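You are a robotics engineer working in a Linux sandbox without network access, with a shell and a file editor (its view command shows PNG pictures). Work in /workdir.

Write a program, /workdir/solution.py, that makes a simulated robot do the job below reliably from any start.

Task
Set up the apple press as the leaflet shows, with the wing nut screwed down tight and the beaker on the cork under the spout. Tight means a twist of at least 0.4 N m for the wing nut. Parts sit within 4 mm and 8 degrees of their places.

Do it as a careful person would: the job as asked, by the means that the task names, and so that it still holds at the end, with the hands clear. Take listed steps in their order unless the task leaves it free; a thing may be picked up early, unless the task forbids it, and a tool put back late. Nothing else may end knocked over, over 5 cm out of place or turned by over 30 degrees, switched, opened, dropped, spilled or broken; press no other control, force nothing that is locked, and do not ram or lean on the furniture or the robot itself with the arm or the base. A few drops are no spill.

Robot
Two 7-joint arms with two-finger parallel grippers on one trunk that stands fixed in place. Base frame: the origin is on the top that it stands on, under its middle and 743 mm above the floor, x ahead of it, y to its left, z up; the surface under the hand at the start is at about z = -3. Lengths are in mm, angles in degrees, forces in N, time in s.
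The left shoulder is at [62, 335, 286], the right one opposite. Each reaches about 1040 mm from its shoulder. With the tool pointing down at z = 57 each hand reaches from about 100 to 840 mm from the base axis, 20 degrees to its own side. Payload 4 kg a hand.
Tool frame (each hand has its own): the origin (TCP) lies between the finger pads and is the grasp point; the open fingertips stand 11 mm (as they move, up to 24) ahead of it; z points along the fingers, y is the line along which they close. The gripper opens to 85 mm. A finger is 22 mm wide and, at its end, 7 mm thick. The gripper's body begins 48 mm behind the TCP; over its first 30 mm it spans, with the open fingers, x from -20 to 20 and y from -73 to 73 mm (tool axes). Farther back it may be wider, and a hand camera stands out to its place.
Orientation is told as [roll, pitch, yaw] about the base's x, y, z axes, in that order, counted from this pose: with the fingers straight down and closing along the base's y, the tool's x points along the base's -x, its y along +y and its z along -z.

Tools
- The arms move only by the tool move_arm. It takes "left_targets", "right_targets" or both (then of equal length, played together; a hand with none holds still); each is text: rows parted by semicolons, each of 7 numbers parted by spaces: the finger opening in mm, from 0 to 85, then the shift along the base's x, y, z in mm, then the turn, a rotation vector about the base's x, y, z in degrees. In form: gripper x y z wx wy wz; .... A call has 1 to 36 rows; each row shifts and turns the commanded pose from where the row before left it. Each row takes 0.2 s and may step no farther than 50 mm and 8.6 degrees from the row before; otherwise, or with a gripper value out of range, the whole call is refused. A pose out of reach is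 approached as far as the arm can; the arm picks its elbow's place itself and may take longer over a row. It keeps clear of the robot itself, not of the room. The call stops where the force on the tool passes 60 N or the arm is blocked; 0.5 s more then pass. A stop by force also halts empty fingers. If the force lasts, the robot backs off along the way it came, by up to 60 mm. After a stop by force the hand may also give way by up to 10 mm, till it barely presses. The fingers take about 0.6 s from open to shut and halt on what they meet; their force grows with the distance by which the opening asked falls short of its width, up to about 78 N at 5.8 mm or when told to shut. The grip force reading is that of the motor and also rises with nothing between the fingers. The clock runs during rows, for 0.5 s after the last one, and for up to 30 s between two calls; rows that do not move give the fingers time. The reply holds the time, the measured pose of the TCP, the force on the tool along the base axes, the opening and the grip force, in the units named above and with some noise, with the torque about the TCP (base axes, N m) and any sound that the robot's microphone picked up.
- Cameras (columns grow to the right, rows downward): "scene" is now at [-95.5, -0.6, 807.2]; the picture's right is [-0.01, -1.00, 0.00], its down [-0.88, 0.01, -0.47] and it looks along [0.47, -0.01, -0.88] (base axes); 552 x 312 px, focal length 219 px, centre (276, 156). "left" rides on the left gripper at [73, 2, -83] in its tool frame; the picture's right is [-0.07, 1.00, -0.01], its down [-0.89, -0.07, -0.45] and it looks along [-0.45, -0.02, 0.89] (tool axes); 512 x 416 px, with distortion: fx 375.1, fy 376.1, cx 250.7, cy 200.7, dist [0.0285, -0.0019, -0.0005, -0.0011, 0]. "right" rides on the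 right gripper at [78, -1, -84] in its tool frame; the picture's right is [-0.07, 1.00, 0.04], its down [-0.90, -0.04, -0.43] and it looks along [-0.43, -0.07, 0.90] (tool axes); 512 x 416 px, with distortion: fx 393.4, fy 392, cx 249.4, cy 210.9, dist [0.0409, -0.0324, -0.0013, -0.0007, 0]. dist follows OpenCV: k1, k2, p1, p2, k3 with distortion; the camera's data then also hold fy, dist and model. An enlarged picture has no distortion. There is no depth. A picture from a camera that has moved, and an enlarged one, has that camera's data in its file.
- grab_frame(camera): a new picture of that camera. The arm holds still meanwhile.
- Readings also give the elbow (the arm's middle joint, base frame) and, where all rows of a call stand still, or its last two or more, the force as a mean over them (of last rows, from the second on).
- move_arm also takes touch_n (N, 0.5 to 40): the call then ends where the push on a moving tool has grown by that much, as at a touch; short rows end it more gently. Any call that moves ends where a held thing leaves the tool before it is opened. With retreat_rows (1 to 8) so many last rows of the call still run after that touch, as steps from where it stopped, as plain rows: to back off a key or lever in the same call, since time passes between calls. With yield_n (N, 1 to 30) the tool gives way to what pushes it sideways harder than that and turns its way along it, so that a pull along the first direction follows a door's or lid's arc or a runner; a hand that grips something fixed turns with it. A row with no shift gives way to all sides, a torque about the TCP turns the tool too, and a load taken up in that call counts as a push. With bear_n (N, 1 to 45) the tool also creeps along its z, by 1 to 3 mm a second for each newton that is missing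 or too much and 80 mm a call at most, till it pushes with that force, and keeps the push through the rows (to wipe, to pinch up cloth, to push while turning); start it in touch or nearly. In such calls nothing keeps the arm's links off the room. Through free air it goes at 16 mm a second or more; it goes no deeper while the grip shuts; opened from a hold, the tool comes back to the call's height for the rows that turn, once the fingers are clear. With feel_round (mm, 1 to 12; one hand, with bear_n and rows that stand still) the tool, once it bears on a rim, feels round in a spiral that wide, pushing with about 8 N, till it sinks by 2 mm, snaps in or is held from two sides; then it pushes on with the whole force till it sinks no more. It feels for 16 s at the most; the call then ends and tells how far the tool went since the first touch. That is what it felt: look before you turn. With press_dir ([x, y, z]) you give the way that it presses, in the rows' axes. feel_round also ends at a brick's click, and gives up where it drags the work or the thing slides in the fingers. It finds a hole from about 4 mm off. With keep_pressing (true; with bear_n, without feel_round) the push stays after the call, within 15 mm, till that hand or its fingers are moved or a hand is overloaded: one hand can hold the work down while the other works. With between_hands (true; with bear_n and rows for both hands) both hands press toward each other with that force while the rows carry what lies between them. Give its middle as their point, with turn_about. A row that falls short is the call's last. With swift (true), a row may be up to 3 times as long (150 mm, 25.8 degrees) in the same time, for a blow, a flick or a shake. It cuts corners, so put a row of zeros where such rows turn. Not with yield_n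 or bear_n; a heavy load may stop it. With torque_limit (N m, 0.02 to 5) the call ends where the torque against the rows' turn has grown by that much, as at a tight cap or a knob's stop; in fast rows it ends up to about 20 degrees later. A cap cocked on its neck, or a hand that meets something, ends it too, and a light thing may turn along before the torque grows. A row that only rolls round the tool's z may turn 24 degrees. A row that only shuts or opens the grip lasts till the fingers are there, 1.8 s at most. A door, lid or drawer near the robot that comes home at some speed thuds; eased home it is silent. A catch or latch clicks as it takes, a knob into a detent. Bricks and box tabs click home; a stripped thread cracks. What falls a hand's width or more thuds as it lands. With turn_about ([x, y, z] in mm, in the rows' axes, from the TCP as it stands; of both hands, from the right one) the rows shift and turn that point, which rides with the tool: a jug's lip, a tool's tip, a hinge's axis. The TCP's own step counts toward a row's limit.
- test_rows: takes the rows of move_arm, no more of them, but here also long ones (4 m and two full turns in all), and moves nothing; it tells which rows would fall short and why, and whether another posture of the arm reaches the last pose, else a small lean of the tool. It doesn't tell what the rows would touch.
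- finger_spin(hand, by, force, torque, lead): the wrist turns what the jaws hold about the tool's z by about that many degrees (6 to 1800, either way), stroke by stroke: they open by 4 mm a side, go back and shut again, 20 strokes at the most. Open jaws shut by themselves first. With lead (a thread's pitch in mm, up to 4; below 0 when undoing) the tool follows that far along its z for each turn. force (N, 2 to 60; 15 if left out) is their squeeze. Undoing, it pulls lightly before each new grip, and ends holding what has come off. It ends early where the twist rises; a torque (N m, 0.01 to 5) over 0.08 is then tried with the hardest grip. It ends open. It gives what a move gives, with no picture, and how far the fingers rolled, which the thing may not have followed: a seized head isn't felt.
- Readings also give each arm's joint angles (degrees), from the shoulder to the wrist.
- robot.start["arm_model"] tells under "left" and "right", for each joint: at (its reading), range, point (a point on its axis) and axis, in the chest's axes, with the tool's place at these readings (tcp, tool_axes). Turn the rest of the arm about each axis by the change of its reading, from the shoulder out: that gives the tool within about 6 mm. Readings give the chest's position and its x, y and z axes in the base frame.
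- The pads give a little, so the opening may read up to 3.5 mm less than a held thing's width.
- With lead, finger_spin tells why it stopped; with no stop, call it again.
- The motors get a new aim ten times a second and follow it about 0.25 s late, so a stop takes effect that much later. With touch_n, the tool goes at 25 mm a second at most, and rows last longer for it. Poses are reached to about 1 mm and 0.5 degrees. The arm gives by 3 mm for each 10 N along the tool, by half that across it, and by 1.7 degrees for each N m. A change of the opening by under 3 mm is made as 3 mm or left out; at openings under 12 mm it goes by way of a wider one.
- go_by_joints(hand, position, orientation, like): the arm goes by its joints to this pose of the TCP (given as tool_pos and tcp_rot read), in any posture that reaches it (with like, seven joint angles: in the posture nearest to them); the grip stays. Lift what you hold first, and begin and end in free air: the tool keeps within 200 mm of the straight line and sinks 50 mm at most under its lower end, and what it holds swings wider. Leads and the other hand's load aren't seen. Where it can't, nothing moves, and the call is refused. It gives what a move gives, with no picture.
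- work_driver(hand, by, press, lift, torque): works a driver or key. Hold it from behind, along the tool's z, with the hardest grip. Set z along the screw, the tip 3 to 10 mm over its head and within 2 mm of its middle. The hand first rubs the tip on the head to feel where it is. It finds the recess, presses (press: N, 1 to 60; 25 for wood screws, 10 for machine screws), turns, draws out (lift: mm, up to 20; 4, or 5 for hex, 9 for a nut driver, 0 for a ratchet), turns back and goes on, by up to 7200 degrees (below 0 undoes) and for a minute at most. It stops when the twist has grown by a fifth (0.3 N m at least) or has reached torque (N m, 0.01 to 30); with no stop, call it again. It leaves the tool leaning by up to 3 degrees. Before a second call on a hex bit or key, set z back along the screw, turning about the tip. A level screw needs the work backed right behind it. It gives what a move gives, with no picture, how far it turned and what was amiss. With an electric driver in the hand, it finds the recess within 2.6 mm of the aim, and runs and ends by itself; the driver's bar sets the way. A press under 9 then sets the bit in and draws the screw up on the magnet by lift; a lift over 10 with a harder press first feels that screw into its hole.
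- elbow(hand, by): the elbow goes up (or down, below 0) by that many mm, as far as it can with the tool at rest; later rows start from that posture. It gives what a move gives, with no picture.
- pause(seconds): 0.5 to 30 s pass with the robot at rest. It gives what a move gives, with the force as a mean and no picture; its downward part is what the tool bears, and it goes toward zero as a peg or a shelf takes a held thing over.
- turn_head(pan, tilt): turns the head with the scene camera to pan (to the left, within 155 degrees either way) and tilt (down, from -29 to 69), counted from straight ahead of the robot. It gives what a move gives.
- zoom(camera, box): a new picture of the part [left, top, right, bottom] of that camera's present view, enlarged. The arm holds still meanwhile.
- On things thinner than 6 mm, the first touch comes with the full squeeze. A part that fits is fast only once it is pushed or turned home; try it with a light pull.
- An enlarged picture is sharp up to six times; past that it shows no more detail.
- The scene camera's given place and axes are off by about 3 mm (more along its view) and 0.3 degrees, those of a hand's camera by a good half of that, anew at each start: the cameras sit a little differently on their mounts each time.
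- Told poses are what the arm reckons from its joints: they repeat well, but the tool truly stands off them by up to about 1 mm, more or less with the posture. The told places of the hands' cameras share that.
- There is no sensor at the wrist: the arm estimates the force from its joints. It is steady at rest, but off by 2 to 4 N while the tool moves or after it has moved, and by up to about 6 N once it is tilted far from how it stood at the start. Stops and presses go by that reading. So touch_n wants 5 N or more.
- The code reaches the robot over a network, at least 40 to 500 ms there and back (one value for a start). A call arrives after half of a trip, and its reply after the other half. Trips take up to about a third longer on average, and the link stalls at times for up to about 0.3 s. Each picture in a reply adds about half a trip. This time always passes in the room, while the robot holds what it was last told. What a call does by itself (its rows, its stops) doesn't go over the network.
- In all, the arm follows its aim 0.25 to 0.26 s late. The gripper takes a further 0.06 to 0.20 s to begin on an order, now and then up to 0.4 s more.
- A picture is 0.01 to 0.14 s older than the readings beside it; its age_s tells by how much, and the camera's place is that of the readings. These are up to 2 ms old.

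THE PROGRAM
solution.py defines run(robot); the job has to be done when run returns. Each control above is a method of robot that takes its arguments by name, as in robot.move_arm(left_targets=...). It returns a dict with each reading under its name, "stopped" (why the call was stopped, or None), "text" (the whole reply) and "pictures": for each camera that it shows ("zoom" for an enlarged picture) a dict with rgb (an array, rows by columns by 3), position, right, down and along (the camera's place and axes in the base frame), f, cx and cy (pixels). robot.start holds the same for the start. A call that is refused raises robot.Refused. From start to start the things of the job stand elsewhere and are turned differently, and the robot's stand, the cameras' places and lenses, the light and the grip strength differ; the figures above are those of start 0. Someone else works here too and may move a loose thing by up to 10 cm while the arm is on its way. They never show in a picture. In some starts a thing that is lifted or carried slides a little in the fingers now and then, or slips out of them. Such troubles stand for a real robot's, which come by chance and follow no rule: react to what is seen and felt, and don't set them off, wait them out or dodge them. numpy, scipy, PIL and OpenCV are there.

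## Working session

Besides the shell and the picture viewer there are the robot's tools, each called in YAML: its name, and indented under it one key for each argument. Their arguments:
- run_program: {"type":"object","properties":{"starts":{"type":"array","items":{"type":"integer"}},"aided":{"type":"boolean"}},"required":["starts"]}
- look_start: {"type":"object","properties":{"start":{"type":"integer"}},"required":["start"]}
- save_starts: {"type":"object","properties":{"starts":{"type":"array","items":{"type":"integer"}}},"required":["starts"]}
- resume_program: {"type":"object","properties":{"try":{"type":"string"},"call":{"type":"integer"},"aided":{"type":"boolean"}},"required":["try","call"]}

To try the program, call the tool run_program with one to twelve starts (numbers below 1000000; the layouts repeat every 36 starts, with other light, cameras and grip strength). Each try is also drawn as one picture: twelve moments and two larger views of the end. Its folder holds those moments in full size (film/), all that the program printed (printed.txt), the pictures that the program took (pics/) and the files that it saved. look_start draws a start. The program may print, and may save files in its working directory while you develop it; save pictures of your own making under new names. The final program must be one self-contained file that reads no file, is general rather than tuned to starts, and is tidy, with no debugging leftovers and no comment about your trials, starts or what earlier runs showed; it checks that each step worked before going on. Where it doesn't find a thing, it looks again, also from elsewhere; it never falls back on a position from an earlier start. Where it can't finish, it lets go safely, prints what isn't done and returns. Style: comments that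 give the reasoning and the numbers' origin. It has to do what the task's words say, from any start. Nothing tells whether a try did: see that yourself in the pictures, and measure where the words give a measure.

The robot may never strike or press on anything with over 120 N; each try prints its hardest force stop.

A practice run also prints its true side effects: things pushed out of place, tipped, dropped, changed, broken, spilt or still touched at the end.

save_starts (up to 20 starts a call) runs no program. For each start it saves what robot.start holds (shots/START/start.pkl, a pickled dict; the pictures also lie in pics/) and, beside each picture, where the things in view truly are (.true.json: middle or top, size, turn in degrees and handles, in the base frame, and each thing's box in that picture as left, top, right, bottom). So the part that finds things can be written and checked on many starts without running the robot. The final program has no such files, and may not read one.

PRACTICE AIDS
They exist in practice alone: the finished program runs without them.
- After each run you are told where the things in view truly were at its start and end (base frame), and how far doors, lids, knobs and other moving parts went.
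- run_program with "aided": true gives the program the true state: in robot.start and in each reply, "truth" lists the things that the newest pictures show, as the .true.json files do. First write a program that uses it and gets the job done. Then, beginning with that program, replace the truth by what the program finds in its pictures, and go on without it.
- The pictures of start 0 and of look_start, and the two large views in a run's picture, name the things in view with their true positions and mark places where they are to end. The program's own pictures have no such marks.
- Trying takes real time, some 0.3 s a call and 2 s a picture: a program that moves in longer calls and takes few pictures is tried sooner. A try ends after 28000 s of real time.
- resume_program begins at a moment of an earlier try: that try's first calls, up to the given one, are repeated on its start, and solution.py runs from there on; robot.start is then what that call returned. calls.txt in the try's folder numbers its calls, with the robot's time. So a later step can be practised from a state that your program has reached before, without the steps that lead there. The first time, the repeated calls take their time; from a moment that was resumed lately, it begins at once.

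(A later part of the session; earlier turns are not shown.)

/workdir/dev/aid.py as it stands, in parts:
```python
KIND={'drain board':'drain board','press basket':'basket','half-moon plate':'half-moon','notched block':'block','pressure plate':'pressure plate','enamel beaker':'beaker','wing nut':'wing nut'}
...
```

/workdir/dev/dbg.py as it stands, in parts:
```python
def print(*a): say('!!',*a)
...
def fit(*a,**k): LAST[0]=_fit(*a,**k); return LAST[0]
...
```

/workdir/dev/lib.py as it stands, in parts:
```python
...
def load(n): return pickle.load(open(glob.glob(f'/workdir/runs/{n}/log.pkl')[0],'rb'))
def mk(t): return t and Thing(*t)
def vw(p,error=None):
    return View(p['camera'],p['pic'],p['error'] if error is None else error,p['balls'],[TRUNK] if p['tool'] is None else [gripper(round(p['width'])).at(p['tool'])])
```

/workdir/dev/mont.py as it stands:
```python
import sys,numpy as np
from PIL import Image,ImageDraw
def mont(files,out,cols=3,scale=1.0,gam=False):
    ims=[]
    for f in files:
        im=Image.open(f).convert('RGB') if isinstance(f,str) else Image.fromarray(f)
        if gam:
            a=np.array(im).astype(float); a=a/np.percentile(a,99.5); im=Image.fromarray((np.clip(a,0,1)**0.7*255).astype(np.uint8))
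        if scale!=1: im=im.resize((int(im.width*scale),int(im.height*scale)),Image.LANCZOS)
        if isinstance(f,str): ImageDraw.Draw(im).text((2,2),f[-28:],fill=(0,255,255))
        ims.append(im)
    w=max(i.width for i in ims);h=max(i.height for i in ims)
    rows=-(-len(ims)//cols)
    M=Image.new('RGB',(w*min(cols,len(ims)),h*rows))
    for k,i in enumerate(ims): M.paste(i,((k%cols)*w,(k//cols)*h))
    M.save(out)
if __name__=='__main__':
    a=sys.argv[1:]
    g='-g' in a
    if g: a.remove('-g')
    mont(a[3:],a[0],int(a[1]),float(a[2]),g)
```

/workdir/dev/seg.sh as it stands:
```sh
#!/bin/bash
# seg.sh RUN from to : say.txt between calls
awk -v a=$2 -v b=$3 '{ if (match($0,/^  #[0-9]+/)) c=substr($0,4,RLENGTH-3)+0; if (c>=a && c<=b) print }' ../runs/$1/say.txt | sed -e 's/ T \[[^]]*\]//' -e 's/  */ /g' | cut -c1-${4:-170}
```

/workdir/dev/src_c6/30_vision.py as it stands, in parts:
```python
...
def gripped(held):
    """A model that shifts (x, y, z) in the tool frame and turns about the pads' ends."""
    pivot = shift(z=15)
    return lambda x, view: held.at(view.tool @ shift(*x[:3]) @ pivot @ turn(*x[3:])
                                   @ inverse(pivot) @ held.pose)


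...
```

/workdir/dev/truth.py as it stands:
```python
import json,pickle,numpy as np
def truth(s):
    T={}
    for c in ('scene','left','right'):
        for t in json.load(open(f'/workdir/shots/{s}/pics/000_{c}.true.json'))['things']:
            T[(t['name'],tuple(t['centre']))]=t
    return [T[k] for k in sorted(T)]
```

```bash
cd /workdir/dev; ./seg.sh 034_start34 56 100 150 | cut -c1-150; echo ...; ./seg.sh 034_start34 100 180 150 | grep -vE "^ #[0-9]+ t[0-9]+ go" | cut -c1-140
```

```text
 #56 t123 mo l [284.2 314.9 237. ] F [ 2.1 0.5 -1.5] w 29.3 50.0 
 #57 t131 mo l [284.1 315.2 130.2] F [ 2.5 -0.9 -1. ] w 29.3 49.5 
 #58 t133 mo l [284.5 315.2 115.8] F [2.3 0.9 0.2] w 29.3 50.1 stopped in row 6 (left hand): touch
>short -0.1
 #59 t134 mo l [284.6 315.1 115.8] F [2.4 0.5 0.4] w 34.5 0.1 
 #60 t137 mo l [319.2 358.4 187.1] F [ 3.1 -0.5 -0.8] w 34.5 0.0 
 pic 23 left fit_part
>inspect [0.2 1.2 0.3] err [0.5 1. 0.8] yaw 0 tilt 0/0 | seat err [ 0.3 -0.1 0.5] yaw 0 tilt 0/0
@ 61 ==== basket
>search [] [('bl', 263, -33), ('bl', 394, 122), ('bl', 251, -244), ('ha', 438, 620), ('be', 94, 223), ('bl', 280, 52), ('pr', 23, 656), ('wi', 387, -1
 #62 t163 go l [ 41.1 578.9 150.7] F [ 2.3 0.5 -1.3] w 34.5 0.2 
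>take basket [ 49.4 480.7 30. ] left g0.0 c0.4 w13.2 lean 32
 #63 t164 mo l [ 41. 578.8 150.7] F [ 2.6 0.3 -1.7] w 34.5 0.1 
 pic 24 left locate
>locate x [ 0.4 0.2 -0.3 0. ] sup 0.67 sh 0.85 err [ 0.8 0.9 -0.3] yaw 0 tilt 0/0
 #65 t168 mo l [ 18.2 537.5 79.7] F [2.5 1. 0.1] w 34.5 0.1 
 pic 25 left locate
>locate x [-0.1 -0.2 -0.1 0. ] sup 0.68 sh 0.86 err [ 0.5 0.4 -0.5] yaw 0 tilt 0/0
 #67 t170 mo l [ 18.5 537.7 79.6] F [2.5 0.6 0. ] w 21.5 0.0 
 #68 t172 mo l [ 17.7 538. 71.6] F [ 2.1 -0.2 1.1] w 21.5 0.2 stopped in row 6 (left hand): touch
 #69 t172 mo l [ 17.6 537.9 73.1] F [ 0.3 -1.3 0.2] w 21.5 0.1 
 #70 t173 mo l [ 17.6 537.8 73.2] F [ 0.3 -1.3 0.1] w 18.3 0.0 
 #71 t175 mo l [ 17.8 538. 73.3] F [2. 0.5 0.7] w 13.3 49.4 
 #72 t177 mo l [ 38.7 558.5 146.1] F [ 2.2 -0.4 0.3] w 0.0 40.0 stopped in row 8 (left hand): the held thing left the tool; the commanded pose is now 
!! Trying again, as the left arm was stopped: stopped in row 8 (left hand): the held thing left the tool; the commanded pose is now the measured one.
 #73 t178 mo l [ 38.7 558.4 146. ] F [ 1.4 -1.8 0.1] w 0.0 40.2 
 #74 t179 mo l [ 38.7 558.4 146. ] F [ 1.6 -1.7 0.1] w 34.8 0.1 
 #75 t182 mo l [ 64.6 586.1 222.9] F [ 2.8 -1.2 -1.1] w 34.8 0.0 
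@ 75 == recheck
>recheck 1
@ 75 ==== basket
 pic 26 scene survey
 pic 27 scene survey
 pic 28 scene survey
 pic 29 scene survey
 #80 t187 go r [ 459.4 -180.3 317. ] F [ 0.6 -0.1 1.2] w 14.8 0.0 
 #81 t190 go r [322.9 212.1 316.5] F [-0.8 -0.8 1.3] w 14.8 0.1 
 pic 30 right views_round
 #83 t203 go r [233.1 293.7 336.3] F [-0.7 -0.1 0.8] w 14.8 0.0 
 pic 31 right views_round
 #85 t206 go r [373.1 -66.3 497.5] F [-0.5 0.5 0.3] w 14.8 0.2 
 #86 t208 go r [ 256.4 -413.6 427.5] F [-0.3 0.7 0.4] w 14.8 0.0 
 #87 t212 go l [332.8 407.6 309. ] F [ 2.4 -0.5 -0.7] w 34.8 0.0 
 pic 32 left views_round
>examine basket [279.3 307.9 88.3] 80 [0.0] []
 #89 t246 go l [ 30.5 618.1 298.3] F [ 0.7 -0.2 1.8] w 34.8 0.1 
 pic 33 left search
>search [] [('bl', 263, -33), ('bl', 394, 122), ('bl', 251, -244), ('ha', 438, 620), ('be', 94, 223), ('bl', 280, 52), ('pr', 23, 656), ('wi', 387, -1
 #91 t271 go l [-43.5 557.2 150.4] F [2.8 0. 1.2] w 34.8 0.1 
>take basket [ 45.5 516.2 30. ] left g0.0 c1.5 w13.2 lean 32
 #92 t272 mo l [-43.5 557.4 150.6] F [2.9 0. 1.2] w 34.8 0.1 
 pic 34 left locate
>locate x [ 0.5 0. -0.3 0. ] sup 0.67 sh 0.86 err [ 0. 1.2 -0.4] yaw 0 tilt 0/0
 #94 t276 mo l [-19.2 517.1 79.1] F [ 1.1 -2.1 0.2] w 34.8 0.0 
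 pic 35 left locate
>locate x [ 0.2 0.2 -0.2 0. ] sup 0.66 sh 0.86 err [ 0.2 0.3 -0.4] yaw 0 tilt 0/0
 #96 t278 mo l [-19.3 517.2 79.2] F [ 1.1 -2.1 0.3] w 20.9 0.0 
 #97 t280 mo l [-19. 516.7 72. ] F [ 1.5 -0.8 0.8] w 20.9 0.1 stopped in row 6 (left hand): touch
 #98 t280 mo l [-18.7 516.6 72.9] F [ 0.7 -1. 0.4] w 20.9 0.0 
 #99 t281 mo l [-18.7 516.6 72.8] F [ 0.8 -1. 0.3] w 18.0 0.1 
 #100 t283 mo l [-19. 517.1 73. ] F [-0.1 1. 2.8] w 12.8 49.4 
...
 #100 t283 mo l [-19. 517.1 73. ] F [-0.1 1. 2.8] w 12.8 49.4 
 #101 t286 mo l [-19.2 516.2 208.6] F [ 0.7 -2. -6.7] w 12.8 49.9 
 pic 36 left check_hold
>hold x [-1.1 0.2 -1. 0.6 0.8 2.4] sup 0.77 sh 0.51 err [0.5 0.4 0.4] yaw 0 tilt 0/1
 pic 37 left check_hold
>hold x [-0.1 0.2 -0.2 0.2 -0.3 -0.2] sup 0.77 sh 0.51 err [ 0.4 -0.3 0.6] yaw 0 tilt 1/0
 #105 t291 mo l [461. 436.6 192.6] F [ 0.9 0. -5.9] w 12.8 50.1 
 #106 t299 mo l [460.6 436.2 89.1] F [ 2.2 -1.8 -5.3] w 12.8 49.8 
 #107 t302 mo l [460.3 436.6 73.6] F [-0.4 -0.2 -3. ] w 12.8 49.3 stopped in row 7 (left hand): touch
>short 1.0
 #108 t303 mo l [460.3 436.6 73.7] F [ 1.1 0.3 -0.7] w 18.0 0.1 
 #109 t305 mo l [462.2 485.7 149.2] F [ 0.7 -1.4 -0.1] w 18.0 0.0 
>take basket [515.1 399.6 30. ] left g0.0 c1.1 w13.2 lean 32
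 #114 t320 mo l [462.4 483.4 151.2] F [-0.2 0.5 0.2] w 35.1 0.1 
 pic 38 left locate
>locate x [ 0.2 0.8 -0.1 0. ] sup 0.69 sh 0.85 err [ 0.2 1.4 -0.2] yaw 0 tilt 0/0
 #116 t325 mo l [460.2 436.5 79.2] F [ 0.5 -0.4 -0.4] w 35.1 0.0 
 pic 39 left locate
>locate x [ 0. -0. -0.2 0. ] sup 0.70 sh 0.86 err [-0. 0.7 -0.3] yaw 0 tilt 0/0
 #118 t326 mo l [460.5 436.4 79.5] F [ 0.7 0.1 -0.7] w 21.2 0.0 
 #119 t328 mo l [460.3 436.4 71.9] F [1.4 0.4 1.1] w 21.2 0.0 stopped in row 6 (left hand): touch
 #120 t329 mo l [460.6 436.6 73. ] F [ 2.2 -1.9 0. ] w 21.2 0.1 
 #121 t330 mo l [460.5 436.5 73. ] F [ 2.2 -1.9 0. ] w 18.0 0.1 
>take basket [515. 399.7 29.7] right g1.0 c3.1 w13.2 lean 43
 #122 t331 mo r [489.5 300.2 128.9] F [-0.7 1.2 1.4] w 35.7 0.1 
 pic 40 right locate
>locate x [-0.4 0.2 -0.2 0. ] sup 0.63 sh 0.97 err [-0.4 0.9 -0.5] yaw 0 tilt 0/0
 #124 t336 mo r [549.2 344.2 77.9] F [-1.8 0. 0.5] w 35.7 0.1 
 pic 41 right locate
>locate x [-0.7 0.3 -0.1 -0. ] sup 0.63 sh 0.97 err [ 0.2 1.8 -0.7] yaw 0 tilt 0/0
 #126 t338 mo r [549.7 343.9 77.8] F [-1.7 0.2 0.6] w 21.5 0.1 
 #127 t339 mo r [549.6 344.4 70.3] F [-2.3 -0.6 5.9] w 21.5 0.4 
 #128 t340 mo r [548.6 345.3 70.9] F [-2.1 -0.2 5.7] w 18.3 2.7 
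 #129 t342 mo l [461.3 436.7 73.4] F [3.8 0.3 0.7] w 12.8 49.3 
 #130 t348 mo l [460. 437.6 411.8] F [0.6 1.3 1.8] w 10.4 49.7 
 pic 42 left check_hold
>hold x [ 0.2 -0.7 0.3 -1.3 0.2 -0.4] sup 0.68 sh 0.48 err [0.4 3.2 6.2] yaw 0 tilt 1/0
 #132 t353 mo l [224.4 343.3 412.7] F [2.9 0.9 1.1] w 10.4 49.6 
 pic 43 left check_hold
>hold x [-0.1 -0.1 -0.4 -0.8 0.2 -0.1] sup 0.68 sh 0.48 err [0.8 3.9 7.1] yaw 0 tilt 1/0
 #134 t354 mo l [225.7 343.2 412.4] F [1.3 0.9 2.8] w 10.4 49.8 
 #135 t362 mo l [225.6 343.3 307.7] F [-0.4 1.2 0.7] w 10.4 50.4 
 #136 t370 mo l [225.2 343.4 201. ] F [1.6 1.6 1.3] w 10.4 49.9 
 #137 t372 mo l [225.1 343.4 179.2] F [ 1. 0.6 -3.1] w 9.9 50.0 stopped in row 10 (left hand): touch
 #138 t373 mo l [225.1 343. 184.3] F [ 1.7 0.9 -4.1] w 9.9 50.4 
 pic 44 left check_hold
>hold x [ 0. -0.1 0.1 -0.6 0.2 0.5] sup 0.73 sh 0.44 err [1.6 4.1 7.2] yaw 0 tilt 1/1
 #140 t375 mo l [226. 344.8 181.2] F [ 1. -1.6 -3.9] w 9.9 49.7 stopped in row 5 (right hand): touch
 #141 t376 mo l [227. 344.6 186.3] F [ 1.1 -0.6 -4.8] w 9.9 50.0 
 pic 45 left check_hold
>hold x [-0. -0.1 0.1 -0.1 -0.1 0.1] sup 0.70 sh 0.44 err [1.6 3.8 7. ] yaw 0 tilt 3/1
 #143 t377 mo l [224.7 344.3 181.2] F [ 3.7 -1.7 -3.8] w 9.9 49.9 stopped in row 5 (left hand): touch
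 #144 t378 mo l [224.8 344.1 186.2] F [ 2. -1.4 -4.3] w 9.9 49.9 
 pic 46 left check_hold
>hold x [ 0.1 0. 0.1 0.2 0.2 -0. ] sup 0.72 sh 0.44 err [1.4 3.4 6.8] yaw 0 tilt 3/1
 #146 t380 mo l [224.3 342.7 187.3] F [ 2. -0.7 -3. ] w 9.9 49.4 stopped in row 4 (left hand): touch
 #147 t380 mo l [224.6 342.1 191.8] F [ 0.6 -1.3 -4.3] w 9.9 49.8 
 pic 47 left check_hold
>hold x [-0.1 -0.1 0. 0.3 -0.1 0. ] sup 0.70 sh 0.45 err [0.9 3.2 7.1] yaw 0 tilt 3/1
 #149 t382 mo l [225.7 339.9 188.4] F [ 1.8 -1.2 -2.6] w 10.4 49.6 stopped in row 6 (left hand): touch
 #150 t383 mo l [225.3 339.3 193.1] F [ 2.2 -1.5 -4.7] w 10.4 49.2 
 pic 48 left check_hold
>hold x [-0.3 -0.1 -1.3 -1. 1.2 -1. ] sup 0.71 sh 0.43 err [1.9 5.9 9.5] yaw 0 tilt 3/1
 #152 t385 mo l [227.7 340.8 189.3] F [ 2. 1.1 -4.1] w 10.4 50.3 stopped in row 5 (left hand): touch
 #153 t386 mo l [227.9 340.7 193.8] F [ 2.6 0.9 -6.7] w 10.4 49.4 
 pic 49 left check_hold
>hold x [ 0.8 0.7 1.1 2.1 0.7 -0.2] sup 0.67 sh 0.44 err [3. 5. 7.1] yaw 0 tilt 3/3
 #155 t388 mo l [226.4 345.4 180.3] F [ 1.9 -2.7 -2.9] w 10.4 50.2 stopped in row 9 (left hand): touch
 #156 t389 mo l [226.8 345.3 185.9] F [ 3. 0.4 -6.1] w 10.4 49.6 
 pic 50 left check_hold
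>hold x [ 0. -0.3 -0.1 -1.4 0.3 -0. ] sup 0.67 sh 0.45 err [3.1 6.9 8.5] yaw 0 tilt 2/0
 #158 t391 mo l [225.6 345.8 184.2] F [ 6. -0.2 -4.8] w 10.4 49.9 stopped in row 5 (right hand): touch
 #159 t392 mo l [223.1 345.3 189.7] F [ 5.2 -0.5 -2.9] w 10.4 49.5 
 pic 51 left check_hold
>hold x [ 0. -0.2 0.9 1.5 -0.2 0.9] sup 0.72 sh 0.45 err [2.3 5. 6.8] yaw 0 tilt 2/1
 #161 t393 mo l [220.3 342. 191.1] F [ 1.8 -0.5 -2.6] w 9.9 49.5 stopped in row 4 (left hand): touch
 #162 t394 mo l [219.8 342. 194.9] F [ 2.2 -0.9 -3.8] w 10.4 49.9 
 pic 52 left check_hold
>hold x [-0.1 -0.1 -0.1 -0.2 -0. 0.1] sup 0.68 sh 0.46 err [1.4 4.2 7.4] yaw 0 tilt 2/1
 #164 t396 mo l [222.1 338.7 192.8] F [ 1.7 1.1 -4.1] w 10.4 49.9 stopped in row 6 (left hand): touch
 #165 t397 mo l [221.8 339. 197.4] F [ 3.6 1.9 -3. ] w 10.4 50.2 
 pic 53 left check_hold
>hold x [0.4 0.1 0.7 0.8 0.5 0.1] sup 0.69 sh 0.46 err [1.2 4.4 6.2] yaw 0 tilt 3/2
 #167 t399 mo l [225.7 339.3 190.6] F [ 1.4 0.8 -2.1] w 10.4 49.4 stopped in row 7 (left hand): touch
 #168 t400 mo l [225.4 338.9 195.2] F [ 1.7 -1.1 -4.4] w 10.4 49.0 
 pic 54 left check_hold
>hold x [ 0.1 -0.1 0. -0.2 0.2 -0.1] sup 0.69 sh 0.46 err [1.3 4. 6.8] yaw 0 tilt 3/1
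 #170 t402 mo l [227.7 342.7 187. ] F [ 1.7 -0.2 -4.2] w 10.4 49.3 stopped in row 8 (left hand): touch
 #171 t403 mo l [227.2 342.5 191.8] F [ 3.2 0.7 -6.1] w 10.4 50.4 
 pic 55 left check_hold
>hold x [-0.1 0. -0.2 0.5 0. -0.2] sup 0.72 sh 0.46 err [1.6 4.8 6.9] yaw 0 tilt 3/2
!! Trying again, as the basket does not go down to its place.
 #173 t404 mo l [227.7 341.2 190.7] F [ 1.7 -0.9 1.3] w 18.3 0.1 
 #174 t406 mo l [232.2 392.3 265.2] F [ 1.1 -1.2 0.6] w 18.3 0.0 
 #175 t408 mo r [315.2 247.6 178.4] F [-0.5 0.7 -4.4] w 11.9 49.8 
 pic 56 right check_hold
>hold x [ 4. -4. 4.1 -1.2 1.6 -1.2] sup 0.78 sh 0.50 err [ 0.6 -0.3 -0.5] yaw 0 tilt 4/3
 pic 57 right check_hold
>hold x [-0. -0.1 -0. -0.2 0.1 0.1] sup 0.79 sh 0.50 err [ 0.7 -0.5 -0.4] yaw 0 tilt 4/4
 pic 58 right check_hold
>hold x [-0. -0. -0. -0.2 0. 0. ] sup 0.79 sh 0.50 err [ 0.5 -0.4 -0.2] yaw 0 tilt 4/4
 pic 59 right check_hold
>hold x [ 0. -0. 0. -0.1 -0. 0.1] sup 0.79 sh 0.50 err [ 0.5 -0.3 -0.1] yaw 0 tilt 4/4
 pic 60 right check_hold
>hold x [-0. -0. -0. -0. -0.1 0.1] sup 0.79 sh 0.50 err [ 0.5 -0.3 0. ] yaw 0 tilt 4/4
 pic 61 right check_hold
>hold x [ 0. -0.1 0. -0.1 -0. 0.1] sup 0.78 sh 0.50 err [ 0.5 -0.3 0.2] yaw 0 tilt 4/4
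 pic 62 right check_hold
>hold x [ 0. -0. 0. -0.1 0. 0.1] sup 0.79 sh 0.51 err [ 0.4 -0.3 0.3] yaw 0 tilt 4/4
!! Trying again, as there is no place to put the basket down.
```

```bash
cd /workdir/dev; export OMP_NUM_THREADS=1 OPENBLAS_NUM_THREADS=1; cat fin.py; ./seg.sh 034_start119 8 52 130 | grep -vE "survey"; grep -h "^>press" ../runs/034*/say.txt ../runs/029*/say.txt| cut -c1-70; ./seg.sh 034_start32 392 402 150
```

```text
# true end errors in aided runs
from lib import *
def errors(L):
    P=[p for p in L['pics'] if p['truth']][-1]; press=mk(P['press']); s=press.scale
    T=[t for t in P['truth'] if t['name'] in KIND]
    nut=[t for t in T if t['name']=='wing nut']; pose=press.pose.copy()
    if nut and norm(np.array(nut[0]['centre'][:2])-pose[:2,3])<5: pose[:2,3]=nut[0]['centre'][:2]
    d=[t for t in T if t['name']=='drain board']
    if d: pose[2,3]=d[0]['foot_top_z'][0]-82*s
    out=[]
    for t in T:
        k=KIND[t['name']]; c=apply(inverse(pose),t['centre'])
        seats=[Thing(k,shift(*np.multiply((x,y,220 if k=='wing nut' else z),s))@turn(z=a),s) for kk,pl in LEAFLET if kk==k for x,y,z,a in pl]
        se=min(seats,key=lambda q:norm(q.centre-c)); e=c-se.centre; yaw=wrap(t['yaw']-yaw_of(pose)-yaw_of(se.pose),180) if k in('block','half-moon') else 0
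        bad=norm(e)>3 or abs(yaw)>4 or t['tilt']>3
        out.append('%s%.1f'%(k[:2],norm(e))+('!%s y%.0f t%d'%(e.round(1),yaw,t['tilt']) if bad else ''))
    return 'axis%s '%(press.pose-pose)[:3,3].round(1)+' '.join(out)
if __name__=='__main__':
  for d in sorted(glob.glob('/workdir/runs/%s_*'%sys.argv[1])): print(d.split('_')[1],errors(pickle.load(open(d+'/log.pkl','rb')))[:230])
 #15 t19 go r [421.2 -26.9 340.5] F [ 0.4 -0.6 -0.4] w 85.2 0.0 
 pic 10 right views_round
 #17 t23 go r [ 561.7 -394.2 396.8] F [ 2.2 -0.1 1.5] w 85.2 0.1 
!! Trying again, as the press could not be measured.
 pic 11 scene get_bearings
 pic 12 scene get_bearings
 #24 t34 go r [428.8 -43.1 340.6] F [ 2.3 -1. 0.4] w 85.2 0.1 
 pic 17 right views_round
 #26 t39 go r [ 320.4 -361.5 425.5] F [1.8 0.9 1. ] w 85.2 0.1 
!! Trying again, as the press could not be measured.
 pic 18 scene get_bearings
 pic 19 scene get_bearings
 #33 t52 go r [418.6 -9.3 340.8] F [ 1.6 -0.3 0.5] w 85.2 0.0 
 pic 24 right views_round
 #35 t58 go r [ 380.1 -574.3 300.4] F [1.5 0.6 1.4] w 85.2 0.1 
!! Trying again, as the press could not be measured.
 pic 25 scene get_bearings
 pic 26 scene get_bearings
 #42 t70 go r [420.4 9.1 340.9] F [ 0.3 0.5 -0.7] w 85.2 0.0 
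 pic 31 right views_round
 #44 t78 go r [ 344.6 -339.5 461.7] F [1.1 1.3 0.9] w 85.2 0.1 
 #45 t83 go r [524.8 -67.2 340.3] F [0.3 0.8 1.4] w 85.2 0.0 
 pic 32 right views_round
 #47 t89 go r [617.8 -10.2 143.6] F [1.1 0.3 1.3] w 85.2 0.1 
 #48 t90 mo r [617.7 -10.3 143.8] F [1.3 0.3 1.4] w 14.4 0.1 
 #49 t95 mo r [617.5 -10.4 51. ] F [1.2 0.3 0.5] w 14.4 0.0 
 #50 t99 mo r [618.1 -10.1 37.3] F [0.6 0.3 2. ] w 14.4 0.1 stopped in row 14 (right hand): touch
 #51 t102 mo r [618.1 -10.3 144.1] F [0.9 0.5 1.4] w 14.4 0.0 
 pic 33 scene find_leaflet
>press [256.7  42.4  -2.4] -93.2 0.923 true [0.927, -3.0] head [-3.6  
>press [313.9 154.8  -4.6] -83.8 0.961 true [0.963, -5.0] head [-3.1 -
>press [223.9 352.7  -6.9] -85.8 0.994 true [0.998, -7.0] head [ 1.  -
>press [477.8 -10.6  -0.8] 0.2 1.034 true [1.037, -2.0] head [ 4.  -3.
>press [440.2 -56.1  -3.8] -1.0 1.058 true [1.059, -5.0] head [4.5 0.2
>press [476.7 -10.3  -0.9] 0.2 1.035 true [1.037, -2.0] head [2.4 2.  
>press [316.4 -10.   -4.1] -91.7 0.945 true [0.949, -5.0] head [-2.2 -
>press [291.4  11.3  -9.4] -91.6 0.959 true [0.964, -10.0] head [-3.8 
>press [271.6 -61.1  -8.2] -92.7 0.964 true [0.974, -9.0] head [4.4 0.
>press [ 299.6 -182.    -8.8] -91.4 0.98 true [0.985, -10.0] head [ 2.
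>press [279.3 307.9  -7.1] -87.2 1.06 true [1.06, -7.0] head [4.2 2.8 
>press [445.4 221.7  -7.3] -135.1 1.057 true [1.059, -8.0] head [ 5.5 
>press [341.1  -5.6  -4.3] -84.5 0.946 true [0.949, -3.0] head [ 0.9 -
>press [256.7  42.5  -2.4] -93.2 0.922 true [0.927, -3.0] head [-3.6  
>press [313.2  32.   -4.8] -85.0 0.965 true [0.966, -6.0] head [4.1 6.
>press [318.8 136.1  -6.9] -86.4 0.981 true [0.986, -7.0] head [-1.9  
>press [313.8 155.   -4.8] -83.8 0.963 true [0.963, -5.0] head [-3.3 -
>press [223.4 353.   -6.9] -86.0 0.996 true [0.998, -7.0] head [ 0.5 -
>press [477.6 -10.4  -0.9] 0.3 1.035 true [1.037, -2.0] head [ 3.5 -3.
>press [254.4 -80.8  -2.7] -89.2 1.026 true [1.024, -3.0] head [ 9.4 -
>press [ 323.1 -158.6   -5.7] -94.9 1.022 true [1.023, -6.0] head [ 0.
>press [439.9 -56.1  -3.8] -1.2 1.057 true [1.059, -5.0] head [4.3 0.2
>press [278.4 307.8  -6.5] -87.1 1.057 true [1.06, -7.0] head [-5.4  4
>press [446.  221.9  -7.2] -134.9 1.059 true [1.059, -8.0] head [-0.1 
 #393 t882 go r [ 267.5 -208.4 172.1] F [-0.3 0. 0.1] w 52.4 38.5 
 pic 98 right check_hold
>hold x [ 0.3 0. -0.7 0. -0.2 -0. ] sup 0.85 sh 0.66 err [-0.3 -0.8 2.3] yaw 0 tilt 2/0
 #395 t884 mo r [ 268. -208.5 172.1] F [-0.4 -0.2 0.2] w 52.4 38.5 
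 #396 t891 mo r [ 268.2 -189.5 53.5] F [ 0.3 -0.7 3.2] w 52.4 38.9 
 #397 t893 mo r [ 268.9 -178.4 53.6] F [-0.5 -1.2 3.8] w 52.4 38.6 
 #398 t894 mo r [ 269.1 -178.2 53.4] F [-0.5 0.2 0.6] w 52.4 38.4 stopped in row 4 (right hand): touch
 #399 t895 mo r [ 268.7 -178.4 58.4] F [-0.7 0.1 -1.1] w 52.4 38.7 
 pic 99 right check_hold
>hold x [ 0.1 0. -0.1 0. -0.2 -0. ] sup 0.87 sh 0.66 err [ 0.1 -1. 2.6] yaw 0 tilt 2/0
!! Trying again, as the beaker does not go down to its place.
 #401 t896 mo r [ 268.6 -178.3 58.3] F [-0.8 0.1 -1.1] w 52.4 38.4 
 #402 t900 mo r [ 267.6 -208.5 173.7] F [ 0.3 -0.4 -0.2] w 52.4 38.7 
 pic 100 right check_hold
>hold x [ 0. 0. -0.1 0. -0.1 -0. ] sup 0.85 sh 0.66 err [ 0.9 -1.1 3.1] yaw 0 tilt 2/0
```

```bash
cd /workdir/dev; for r in 034_start33 034_start30 034_start28 034_start155 034_start118; do echo $r; tail -17 ../runs/$r/say.txt | grep -vE "pic|DONE|cpu| go " | sed 's/  */ /g; s/T \[[^]]*\]//' | cut -c1-130 | head -9; done; python3 fin.py 029 | grep -oE "^start[0-9]+|be[0-9.]+" | tr '\n' ' '
```

```text
034_start33
>hold x [-2.9 0.3 1.1 0. -0.4 -0. ] sup 0.77 sh 0.63 err [-2.6 -0.6 0.3] yaw 0 tilt 0/0
>hold x [-0.2 -0. 0.4 0. 0.5 -0. ] sup 0.80 sh 0.65 err [-2.4 0.5 -0.2] yaw 0 tilt 0/0
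 #403 t887 mo r [ 304.9 -338.2 173. ] F [0.4 0.5 0. ]  w 53.2 67.8 
 #404 t895 mo r [ 305.3 -319.4 52.9] F [ 1.4 0.1 -0.4]  w 53.2 68.4 
 #405 t896 mo r [ 306. -308.8 53.2] F [1.8 0.5 0.4]  w 53.2 68.1 
 #406 t898 mo r [ 306. -308.8 50.7] F [0.7 0.7 1.2]  w 53.2 68.2 stopped in row 4 (right hand): touch
>short 0.9
 #407 t899 mo r [ 305.8 -308.6 50.7] F [0.9 0.9 1. ]  w 60.0 0.1 
 #408 t901 mo r [ 337.6 -349.4 124.4] F [-2.4 -0.5 -0.4]  w 60.0 0.1 
034_start30
>hold x [-0.7 -0.1 1.1 -0.1 -0.6 0. ] sup 0.81 sh 1.00 err [-0.9 1.1 0.4] yaw 0 tilt 0/0
>hold x [ 0.1 -0.1 0. -0. 0.1 0. ] sup 0.83 sh 0.99 err [-1.2 1.2 0.6] yaw 0 tilt 0/0
 #357 t741 mo r [ 291. -136.7 172.6] F [ 0.5 -0.9 -0.5]  w 53.8 47.9 
 #358 t748 mo r [ 291.7 -114.1 53.1] F [ 0.1 -2.3 -0.4]  w 53.8 48.7 
 #359 t749 mo r [ 292.3 -107.1 52.6] F [ 0.5 -1.5 -0.8]  w 53.8 49.0 
 #360 t751 mo r [ 292.5 -106.9 51.5] F [ 1. -1.5 -0.2]  w 53.8 48.6 stopped in row 4 (right hand): touch
>short 1.6
 #361 t752 mo r [ 292.5 -106.9 51.5] F [ 1.1 -1.6 -0.2]  w 58.9 0.1 
 #362 t754 mo r [ 312.3 -133.1 135.3] F [-0.4 -1.9 0. ]  w 58.9 0.1 
034_start28
>hold x [-0.3 0. 0.2 -0. -0.1 0. ] sup 0.79 sh 0.99 err [ 0. -0.2 1.1] yaw 0 tilt 0/0
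 #471 t1246 mo r [ 315.6 -155.4 176.8] F [0. 2.2 2.3]  w 52.6 94.3 
 #472 t1255 mo r [ 316.9 -133.1 57. ] F [-0.2 1.9 0.5]  w 52.6 94.3 
 #473 t1256 mo r [ 316.2 -126.8 56.9] F [-0.3 0.6 1.7]  w 52.6 94.3 
 #474 t1258 mo r [ 316.1 -125.5 55.1] F [-0.5 1.4 3.1]  w 52.6 94.7 stopped in row 4 (right hand): touch
>short 1.1
 #475 t1259 mo r [ 316.2 -125.9 55.1] F [-0.3 1.5 2. ]  w 58.5 0.1 
 #476 t1262 mo r [ 337.4 -152.6 139.2] F [-0.3 2.2 1.7]  w 58.5 0.0 
>inspect [-0.6 0.3 0.9] err [ 0.5 -0.2 0.5] yaw 0 tilt 0/0 | seat err [ 1. -0.5 -0.5] yaw 0 tilt 0/0
034_start155
>hold x [-0.5 -0. -0. 0.1 0.8 -0.1] sup 0.71 sh 0.91 err [ 0.6 -0. 1.4] yaw 0 tilt 0/1
>hold x [-2.3 -0. 1. 0.1 -0.6 -0.1] sup 0.74 sh 0.91 err [-0.6 1.7 1.5] yaw 0 tilt 1/1
 #423 t1165 mo r [635.1 -21.1 182.3] F [ 1.2 -0.3 -0.5]  w 56.0 68.5 
 #424 t1173 mo r [616.5 -20.3 62.5] F [ 1. -0.2 -1.8]  w 56.0 68.6 
 #425 t1175 mo r [605.6 -20.3 61.8] F [ 0.8 -0.9 -1. ]  w 56.0 68.5 
 #426 t1176 mo r [606.8 -20.3 60.9] F [ 0.8 -0.9 5.6]  w 56.0 68.4 
>short 2.1
 #427 t1178 mo r [606.7 -20.4 60.8] F [ 0.5 -1. -0.8]  w 63.2 0.1 
 #428 t1180 mo r [631.4 -65.9 128.8] F [ 0.2 -0.2 0.4]  w 63.2 0.0 
034_start118
>hold x [ 0.1 -0.1 -0.2 -0.1 -0.3 0. ] sup 0.71 sh 1.00 err [-1. 0.7 0.8] yaw 0 tilt 0/0
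>hold x [-0.8 -0.1 0.5 0. -0. -0. ] sup 0.79 sh 1.00 err [-0.6 0.4 1.4] yaw 0 tilt 0/0
 #383 t907 mo l [239.2 201.2 176. ] F [-0.3 1.6 -1.8]  w 55.6 70.9 
 #384 t915 mo l [237.4 219.7 56. ] F [ 0.8 -1.6 -0.5]  w 55.6 70.8 
 #385 t916 mo l [236.8 231.1 55.3] F [ 1.2 2.6 -1.8]  w 55.6 70.9 
 #386 t918 mo l [236.8 231.2 54.5] F [1.3 0.5 0.3]  w 55.6 71.1 stopped in row 4 (left hand): touch
>short 1.9
 #387 t919 mo l [236.8 231.2 54.5] F [ 1.4 0.6 -0.4]  w 60.4 0.1 
 #388 t921 mo l [259.6 207.4 138.2] F [ 0.1 0.1 -0.9]  w 60.4 0.0 
start108 be2.1 start109 be297.1 start110 be1.9 start111 be2.1 start115 be0.7 start118 be231.5 start119 start120 be0.8 start123 be1.4 start139 be215.0 start142 be1.5 start143 be1.9 
```

```bash
cd /workdir/dev; for d in ../runs/034_* ../runs/029_* ../runs/028_*; do grep -q "^>DONE" $d/say.txt && (echo -n "${d:8} "; grep "^>inspect" $d/say.txt | tail -1 | sed 's/  */ /g; s/yaw 0 tilt [0-9]*\/[0-9]*//g'); done; cat > t23.py <<'E'
from lib import *
# hold fits: narrow vs wide vs multi-start
kind=sys.argv[1]
for d in sorted(sum([glob.glob('/workdir/runs/%s_*'%a) for a in sys.argv[2:]],[])):
    L=pickle.load(open(d+'/log.pkl','rb')); n=0
    for k,p in enumerate(L['pics']):
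        if p['tag']!='check_hold' or not p['held'] or p['held'][0]!=kind or not p['truth'] or n>1: continue
        T=[t for t in p['truth'] if KIND.get(t['name'])==kind]
        if not T: continue
        n+=1; v=vw(p); v.tool=p['tool']; held=mk(p['held']); th=[mk(p['press'])]+[mk(t) for t in p['loose']+p['fitted']]
        sp=np.array((2, 1, 2, 4, 3, 4) if kind == "basket" else (2, 0.4, 2, 0.5, 3, 0.5)); out=[]
        def rep(r): 
            c=gripped(held)(r.x,v).centre; return '%.2f %s'%(r.support,min([c-t['centre'] for t in T],key=norm).round(1))
        M=[(gripped(held),th)]; a=fit([v],M,sp); b=fit([v],M,3*sp); c=fit([v],M,3*sp,sp,b.x)
        e=max([fit([v],M,3*sp,sp/2,(x,0,z,0,0,0)) for x in (-3,0,3) for z in (0,4)],key=lambda r:r.support)
        print(d[14:17],d[23:],k,*map(rep,(a,b,c,e)),sep=' | ')
E
export OMP_NUM_THREADS=1 OPENBLAS_NUM_THREADS=1; python3 t23.py beaker 034 > o0.txt & python3 t23.py basket 034 > o1.txt; wait; cat o0.txt o1.txt | sed 's/  */ /g'
```

```text
034_start109 >inspect [ 0.7 -0.8 0.9] err [-0.7 0.8 0.3]  | seat err [-1.4 1.7 -0.6] 
034_start115 >inspect [0.5 0. 1. ] err [0.6 0.1 0.6]  | seat err [ 0.1 0. -0.4] 
034_start118 >inspect [ 0.2 -0.8 1.2] err [-1.3 -0.1 0.8]  | seat err [-1.5 0.8 -0.4] 
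034_start139 >inspect [ 0.6 -0.2 1.2] err [-0.4 0.6 1.5]  | seat err [-1. 0.8 0.2] 
034_start155 >inspect [ 1.5 -0.5 1.4] err [-0.6 0.5 0.7]  | seat err [-2.2 1. -0.7] 
034_start28 >inspect [-0.6 0.3 0.9] err [ 0.5 -0.2 0.5]  | seat err [ 1. -0.5 -0.5] 
034_start30 >inspect [ 0.7 -0.7 1.4] err [-1.1 0.5 0.1]  | seat err [-1.8 1.2 -1.3] 
034_start32 >inspect [-0.2 0.1 1.8] err [1.1 1.4 1. ]  | seat err [ 1.2 1.3 -0.9] 
034_start33 >inspect [ 1.1 -1.5 0.1] err [-1.1 -0.2 -0.7]  | seat err [-2.3 1.3 -0.8] 
034_start35 >inspect [-0.3 0.4 1.2] err [-0.4 0.1 -0.1]  | seat err [-0.1 -0.3 -1.3] 
029_start108 >inspect x [ 0. -0.7 0.7 0.2 0.1 -0. ] sup 0.90 sh 0.90 err [-1.1 0.6 -1.9]  | seat err [-1.1 1.3 -2.7] 
029_start110 >inspect x [ 0.4 0.1 0.4 0. 0. -0. ] sup 0.90 sh 0.90 err [-0.4 -0.3 -0. ]  | seat err [-0.8 -0.4 -0.4] 
029_start111 >inspect x [ 0.3 -0.3 0.8 0.4 -0.3 0. ] sup 0.90 sh 0.90 err [ 0.4 0.2 -0.1]  | seat err [ 0.1 0.5 -0.9] 
029_start115 >inspect x [ 0.2 0.3 1.1 0.3 0.3 -0. ] sup 0.91 sh 0.90 err [0.3 0.3 0.6]  | seat err [ 0.1 0.1 -0.5] 
029_start120 >inspect x [ 0.1 0.4 1.2 0.3 -0. -0. ] sup 0.89 sh 0.90 err [0.2 0.5 0.2]  | seat err [ 0.1 0.1 -0.9] 
029_start123 >inspect x [ 0. -0.2 2.4 -0.3 0.2 -0. ] sup 0.89 sh 1.00 err [-0.1 -1. 2.3]  | seat err [-0.1 -0.8 -0.1] 
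029_start142 >inspect x [-1.1 -0.4 1.3 0.2 0.4 -0. ] sup 0.91 sh 0.90 err [-0.5 -0.2 0.8]  | seat err [ 0.6 0.2 -0.5] 
029_start143 >inspect x [ 0.8 0.3 1.2 0.4 -0. -0. ] sup 0.91 sh 0.90 err [ 0.5 -0.3 0.1]  | seat err [-0.3 -0.6 -1.1] 
028_start0 >inspect x [-0.5 -1.2 0.7 0.2 -0.3 -0. ] sup 0.91 sh 0.90 err [ 0.3 -0.4 0.3]  | seat err [ 0.8 0.7 -0.3] 
028_start4 >inspect x [0.1 0.6 0.5 0.2 0.5 0. ] sup 0.92 sh 0.90 err [-1. 0.1 0.6]  | seat err [-1.1 -0.5 0.1] 
028_start5 >inspect x [ 1.2 -1.7 0.5 -0. 0.5 -0. ] sup 0.92 sh 0.92 err [-0.3 0.7 -1. ]  | seat err [-1.5 2.4 -1.5] 
028_start6 >inspect x [-0.1 -0.6 1.4 0.5 -0.2 -0. ] sup 0.89 sh 0.90 err [ 0.4 1.2 -0.1]  | seat err [ 0.4 1.7 -1.5] 
034 | 109 | 84 | 0.76 [-1. -1.7 -0.1] | 0.78 [-1. -1.2 0.5] | 0.78 [-1. -1.2 0.5] | 0.79 [-1.2 -1.9 -0.2]
034 | 109 | 85 | 0.82 [-0.8 2.1 0.9] | 0.83 [-0.6 2. 1. ] | 0.83 [-0.7 2.1 0.9] | 0.83 [-0.6 2. 0.9]
034 | 115 | 117 | 0.75 [-0.4 -2.2 0.5] | 0.78 [-0.2 -2.3 0.4] | 0.77 [-0.2 -2.2 0.5] | 0.78 [-0.2 -2.1 0.5]
034 | 115 | 118 | 0.84 [-0.7 -0. 0.6] | 0.85 [-0.6 -0.1 0.7] | 0.84 [-0.4 -0.2 0.8] | 0.84 [-0.6 -0.1 0.7]
034 | 118 | 92 | 0.71 [-0.9 0.4 0.3] | 0.71 [-1.9 -0.3 -0.1] | 0.71 [-1.1 0.3 0.2] | 0.72 [-2.3 -0.6 -0.2]
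034 | 118 | 93 | 0.79 [-0.8 0.6 0.6] | 0.79 [-1. 0.9 0.5] | 0.80 [-1. 0.9 0.5] | 0.80 [-0.9 0.9 0.5]
034 | 139 | 128 | 0.43 [-0.2 0.2 14.9] | 0.77 [1.1 1.1 1.6] | 0.77 [-0.3 0.2 2.3] | 0.51 [ 1. 1.1 21.5]
034 | 139 | 129 | 0.80 [-0.4 0.7 1.4] | 0.80 [-0.5 0.8 1.3] | 0.79 [0.3 0. 1.8] | 0.80 [-0.5 0.8 1.3]
034 | 155 | 109 | 0.71 [ 0.2 -0.2 1.2] | 0.72 [1.1 3.5 0.8] | 0.73 [1.1 3.1 0.9] | 0.73 [1.1 3.2 0.9]
034 | 155 | 110 | 0.74 [-0.5 1.4 1.5] | 0.75 [-0.6 2. 1.4] | 0.75 [-0.6 1.9 1.4] | 0.75 [-0.6 1.9 1.4]
034 | 28 | 132 | 0.81 [ 1.5 -0.2 1. ] | 0.81 [-0.2 0.7 0.4] | 0.81 [1. 0.1 0.8] | 0.81 [-0.2 0.6 0.5]
034 | 28 | 133 | 0.79 [0.3 0.2 1.3] | 0.82 [-0.8 1.4 0.8] | 0.81 [-0.8 1.4 0.8] | 0.83 [-0.9 1.4 0.8]
034 | 30 | 83 | 0.81 [-0.7 1.2 0.4] | 0.82 [-0.8 1.5 0.2] | 0.82 [-0.8 1.5 0.3] | 0.82 [-0.8 1.5 0.2]
034 | 30 | 84 | 0.83 [-0.9 1.4 0.7] | 0.84 [-0.8 1.4 0.7] | 0.83 [-0.8 1.4 0.7] | 0.84 [-0.8 1.4 0.7]
034 | 32 | 97 | 0.82 [ 0.3 -0. 2.4] | 0.81 [0. 0.5 1.7] | 0.82 [ 0.6 -0.5 3.1] | 0.83 [ 0.6 -0.3 2.9]
034 | 32 | 98 | 0.85 [-0.4 -1.1 2.8] | 0.85 [-0.3 -1.2 2.9] | 0.85 [-0.3 -1.2 3. ] | 0.85 [-0.3 -1.2 2.9]
034 | 33 | 92 | 0.77 [-2.3 -0.7 -0.3] | 0.77 [-2.6 -0.5 -0.4] | 0.77 [-2.8 -0.5 -0.5] | 0.79 [-3.3 -0.5 -1. ]
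034 | 33 | 93 | 0.80 [-2.2 0.5 -0.3] | 0.82 [-2. 0.6 -0.3] | 0.82 [-1.8 0.6 -0.3] | 0.81 [-2.2 0.7 -0.5]
034 | 35 | 94 | 0.72 [-0.3 -1.1 0.8] | 0.74 [-0.1 0.8 0.8] | 0.76 [0. 1.3 0.2] | 0.75 [-0.4 -0.9 0.8]
034 | 35 | 95 | 0.74 [-0.3 -0.5 1.6] | 0.75 [-0.2 0.5 1.8] | 0.76 [-0.1 0.5 1.4] | 0.76 [0. 1. 1.3]
034 | 109 | 20 | 0.77 [-0.4 -1. -3.7] | 0.75 [-0.7 -1.2 -1.1] | 0.85 [-1. 0.1 -0.5] | 0.79 [-0.3 -0.9 -2.6]
034 | 109 | 21 | 0.79 [-1.1 -0.9 -2.8] | 0.86 [-0.3 0.4 0.6] | 0.87 [-0.3 0.4 0.6] | 0.80 [-1. -1. -2.2]
034 | 115 | 33 | 0.73 [0. 0.3 0.6] | 0.61 [-3. 0.5 -0.8] | 0.72 [-0. 0.1 0.6] | 0.74 [0.1 0.3 0.7]
034 | 115 | 34 | 0.75 [ 0.2 0. -0.1] | 0.74 [ 0.2 -0. -0.1] | 0.75 [ 0.3 -0. 0. ] | 0.75 [ 0.3 -0. 0. ]
034 | 118 | 32 | 0.43 [ 1.7 1.8 -7.7] | 0.72 [ 1. -1.1 1. ] | 0.75 [ 0.9 -1. 0.8] | 0.33 [ 1.1 7.7 -20.4]
034 | 118 | 33 | 0.74 [-0.4 -0.9 0.4] | 0.74 [-0.4 -0.9 0.4] | 0.74 [-0.4 -0.9 0.4] | 0.75 [-0.4 -0.9 0.4]
034 | 119 | 55 | 0.76 [-0.3 -0.3 1.1] | 0.75 [-0.6 -0.4 1.2] | 0.77 [-0.5 -0.3 1.1] | 0.77 [-0.4 -0.3 1. ]
034 | 119 | 56 | 0.63 [-3.6 -1.7 7.1] | 0.77 [0.4 0.1 0.7] | 0.76 [0.3 0.1 0.7] | 0.77 [0.3 0.1 0.7]
034 | 139 | 34 | 0.77 [-0.8 -0.7 0.9] | 0.68 [-2.1 -3.5 -0.5] | 0.71 [-1.4 -2.6 0.1] | 0.77 [-0.9 -0.8 0.8]
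034 | 139 | 35 | 0.78 [-0.7 -1.2 0.5] | 0.80 [-0.7 -1.1 0.6] | 0.80 [-0.8 -1.1 0.6] | 0.79 [-0.8 -1.2 0.6]
034 | 155 | 34 | 0.77 [-0.1 -0.1 -0.2] | 0.77 [ 0.1 -0.6 -0.7] | 0.78 [ 0.1 -0.5 -0.4] | 0.78 [-0. -0.5 -0.4]
034 | 155 | 35 | 0.80 [-0.6 0.6 0.5] | 0.79 [-0.6 0.6 0.5] | 0.79 [-0.6 0.5 0.4] | 0.80 [-0.5 0.4 0.4]
034 | 28 | 37 | 0.79 [-0.9 -0.1 -0. ] | 0.66 [-1.9 -0.7 -2.5] | 0.79 [-0.8 0.1 0.1] | 0.80 [-0.6 0.1 0.4]
034 | 28 | 38 | 0.79 [-1.1 0. 0.9] | 0.79 [-1.1 -0. 0.9] | 0.79 [-0.9 -0. 1. ] | 0.80 [-0.8 -0. 1.2]
034 | 30 | 22 | 0.78 [-1. 0.3 0.2] | 0.70 [-1.6 -0.1 -0.4] | 0.77 [-0.6 0. 0.3] | 0.78 [-0.6 0.3 0.4]
034 | 30 | 23 | 0.77 [-0.9 0.8 0. ] | 0.77 [-0.9 0.8 0.1] | 0.78 [-0.6 0.8 0.2] | 0.79 [-0.7 0.8 0.2]
034 | 32 | 26 | 0.76 [0.3 0.3 0.8] | 0.75 [-0.4 0.8 0.6] | 0.77 [-0.1 0.7 0.9] | 0.78 [0.5 0.5 1.2]
034 | 32 | 27 | 0.80 [1.2 1. 0.5] | 0.79 [1.3 1. 0.5] | 0.80 [1.3 1. 0.6] | 0.80 [1.3 1. 0.6]
034 | 33 | 32 | 0.77 [-1. 0.2 -2.5] | 0.84 [0.9 0. 1.3] | 0.88 [ 0.6 -0.3 1.3] | 0.79 [-0.7 0. -1.1]
034 | 33 | 33 | 0.87 [ 0.2 0.1 -0.1] | 0.79 [-0. -1. -1.8] | 0.88 [0.2 0.2 0.3] | 0.82 [-0. -0.7 -1.6]
034 | 34 | 36 | 0.77 [0.5 0.2 0.3] | 0.62 [ 0.4 -7.6 -1.7] | 0.78 [ 0.3 -0.3 -0. ] | 0.79 [ 0.3 -0.2 0.2]
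034 | 34 | 37 | 0.77 [ 0.3 -0.4 0.6] | 0.77 [ 0.3 -0.4 0.6] | 0.78 [ 0.2 -0.3 0.7] | 0.78 [ 0.1 -0.3 0.7]
034 | 35 | 26 | 0.76 [-0.6 1.2 1. ] | 0.77 [-0.1 0.9 0.8] | 0.77 [-0.2 1. 0.9] | 0.78 [-0.2 1. 0.8]
034 | 35 | 27 | 0.74 [-0.6 1.5 0.6] | 0.74 [-0.6 1.5 0.6] | 0.74 [-0.6 1.5 0.6] | 0.75 [-0.4 1.4 0.5]
```

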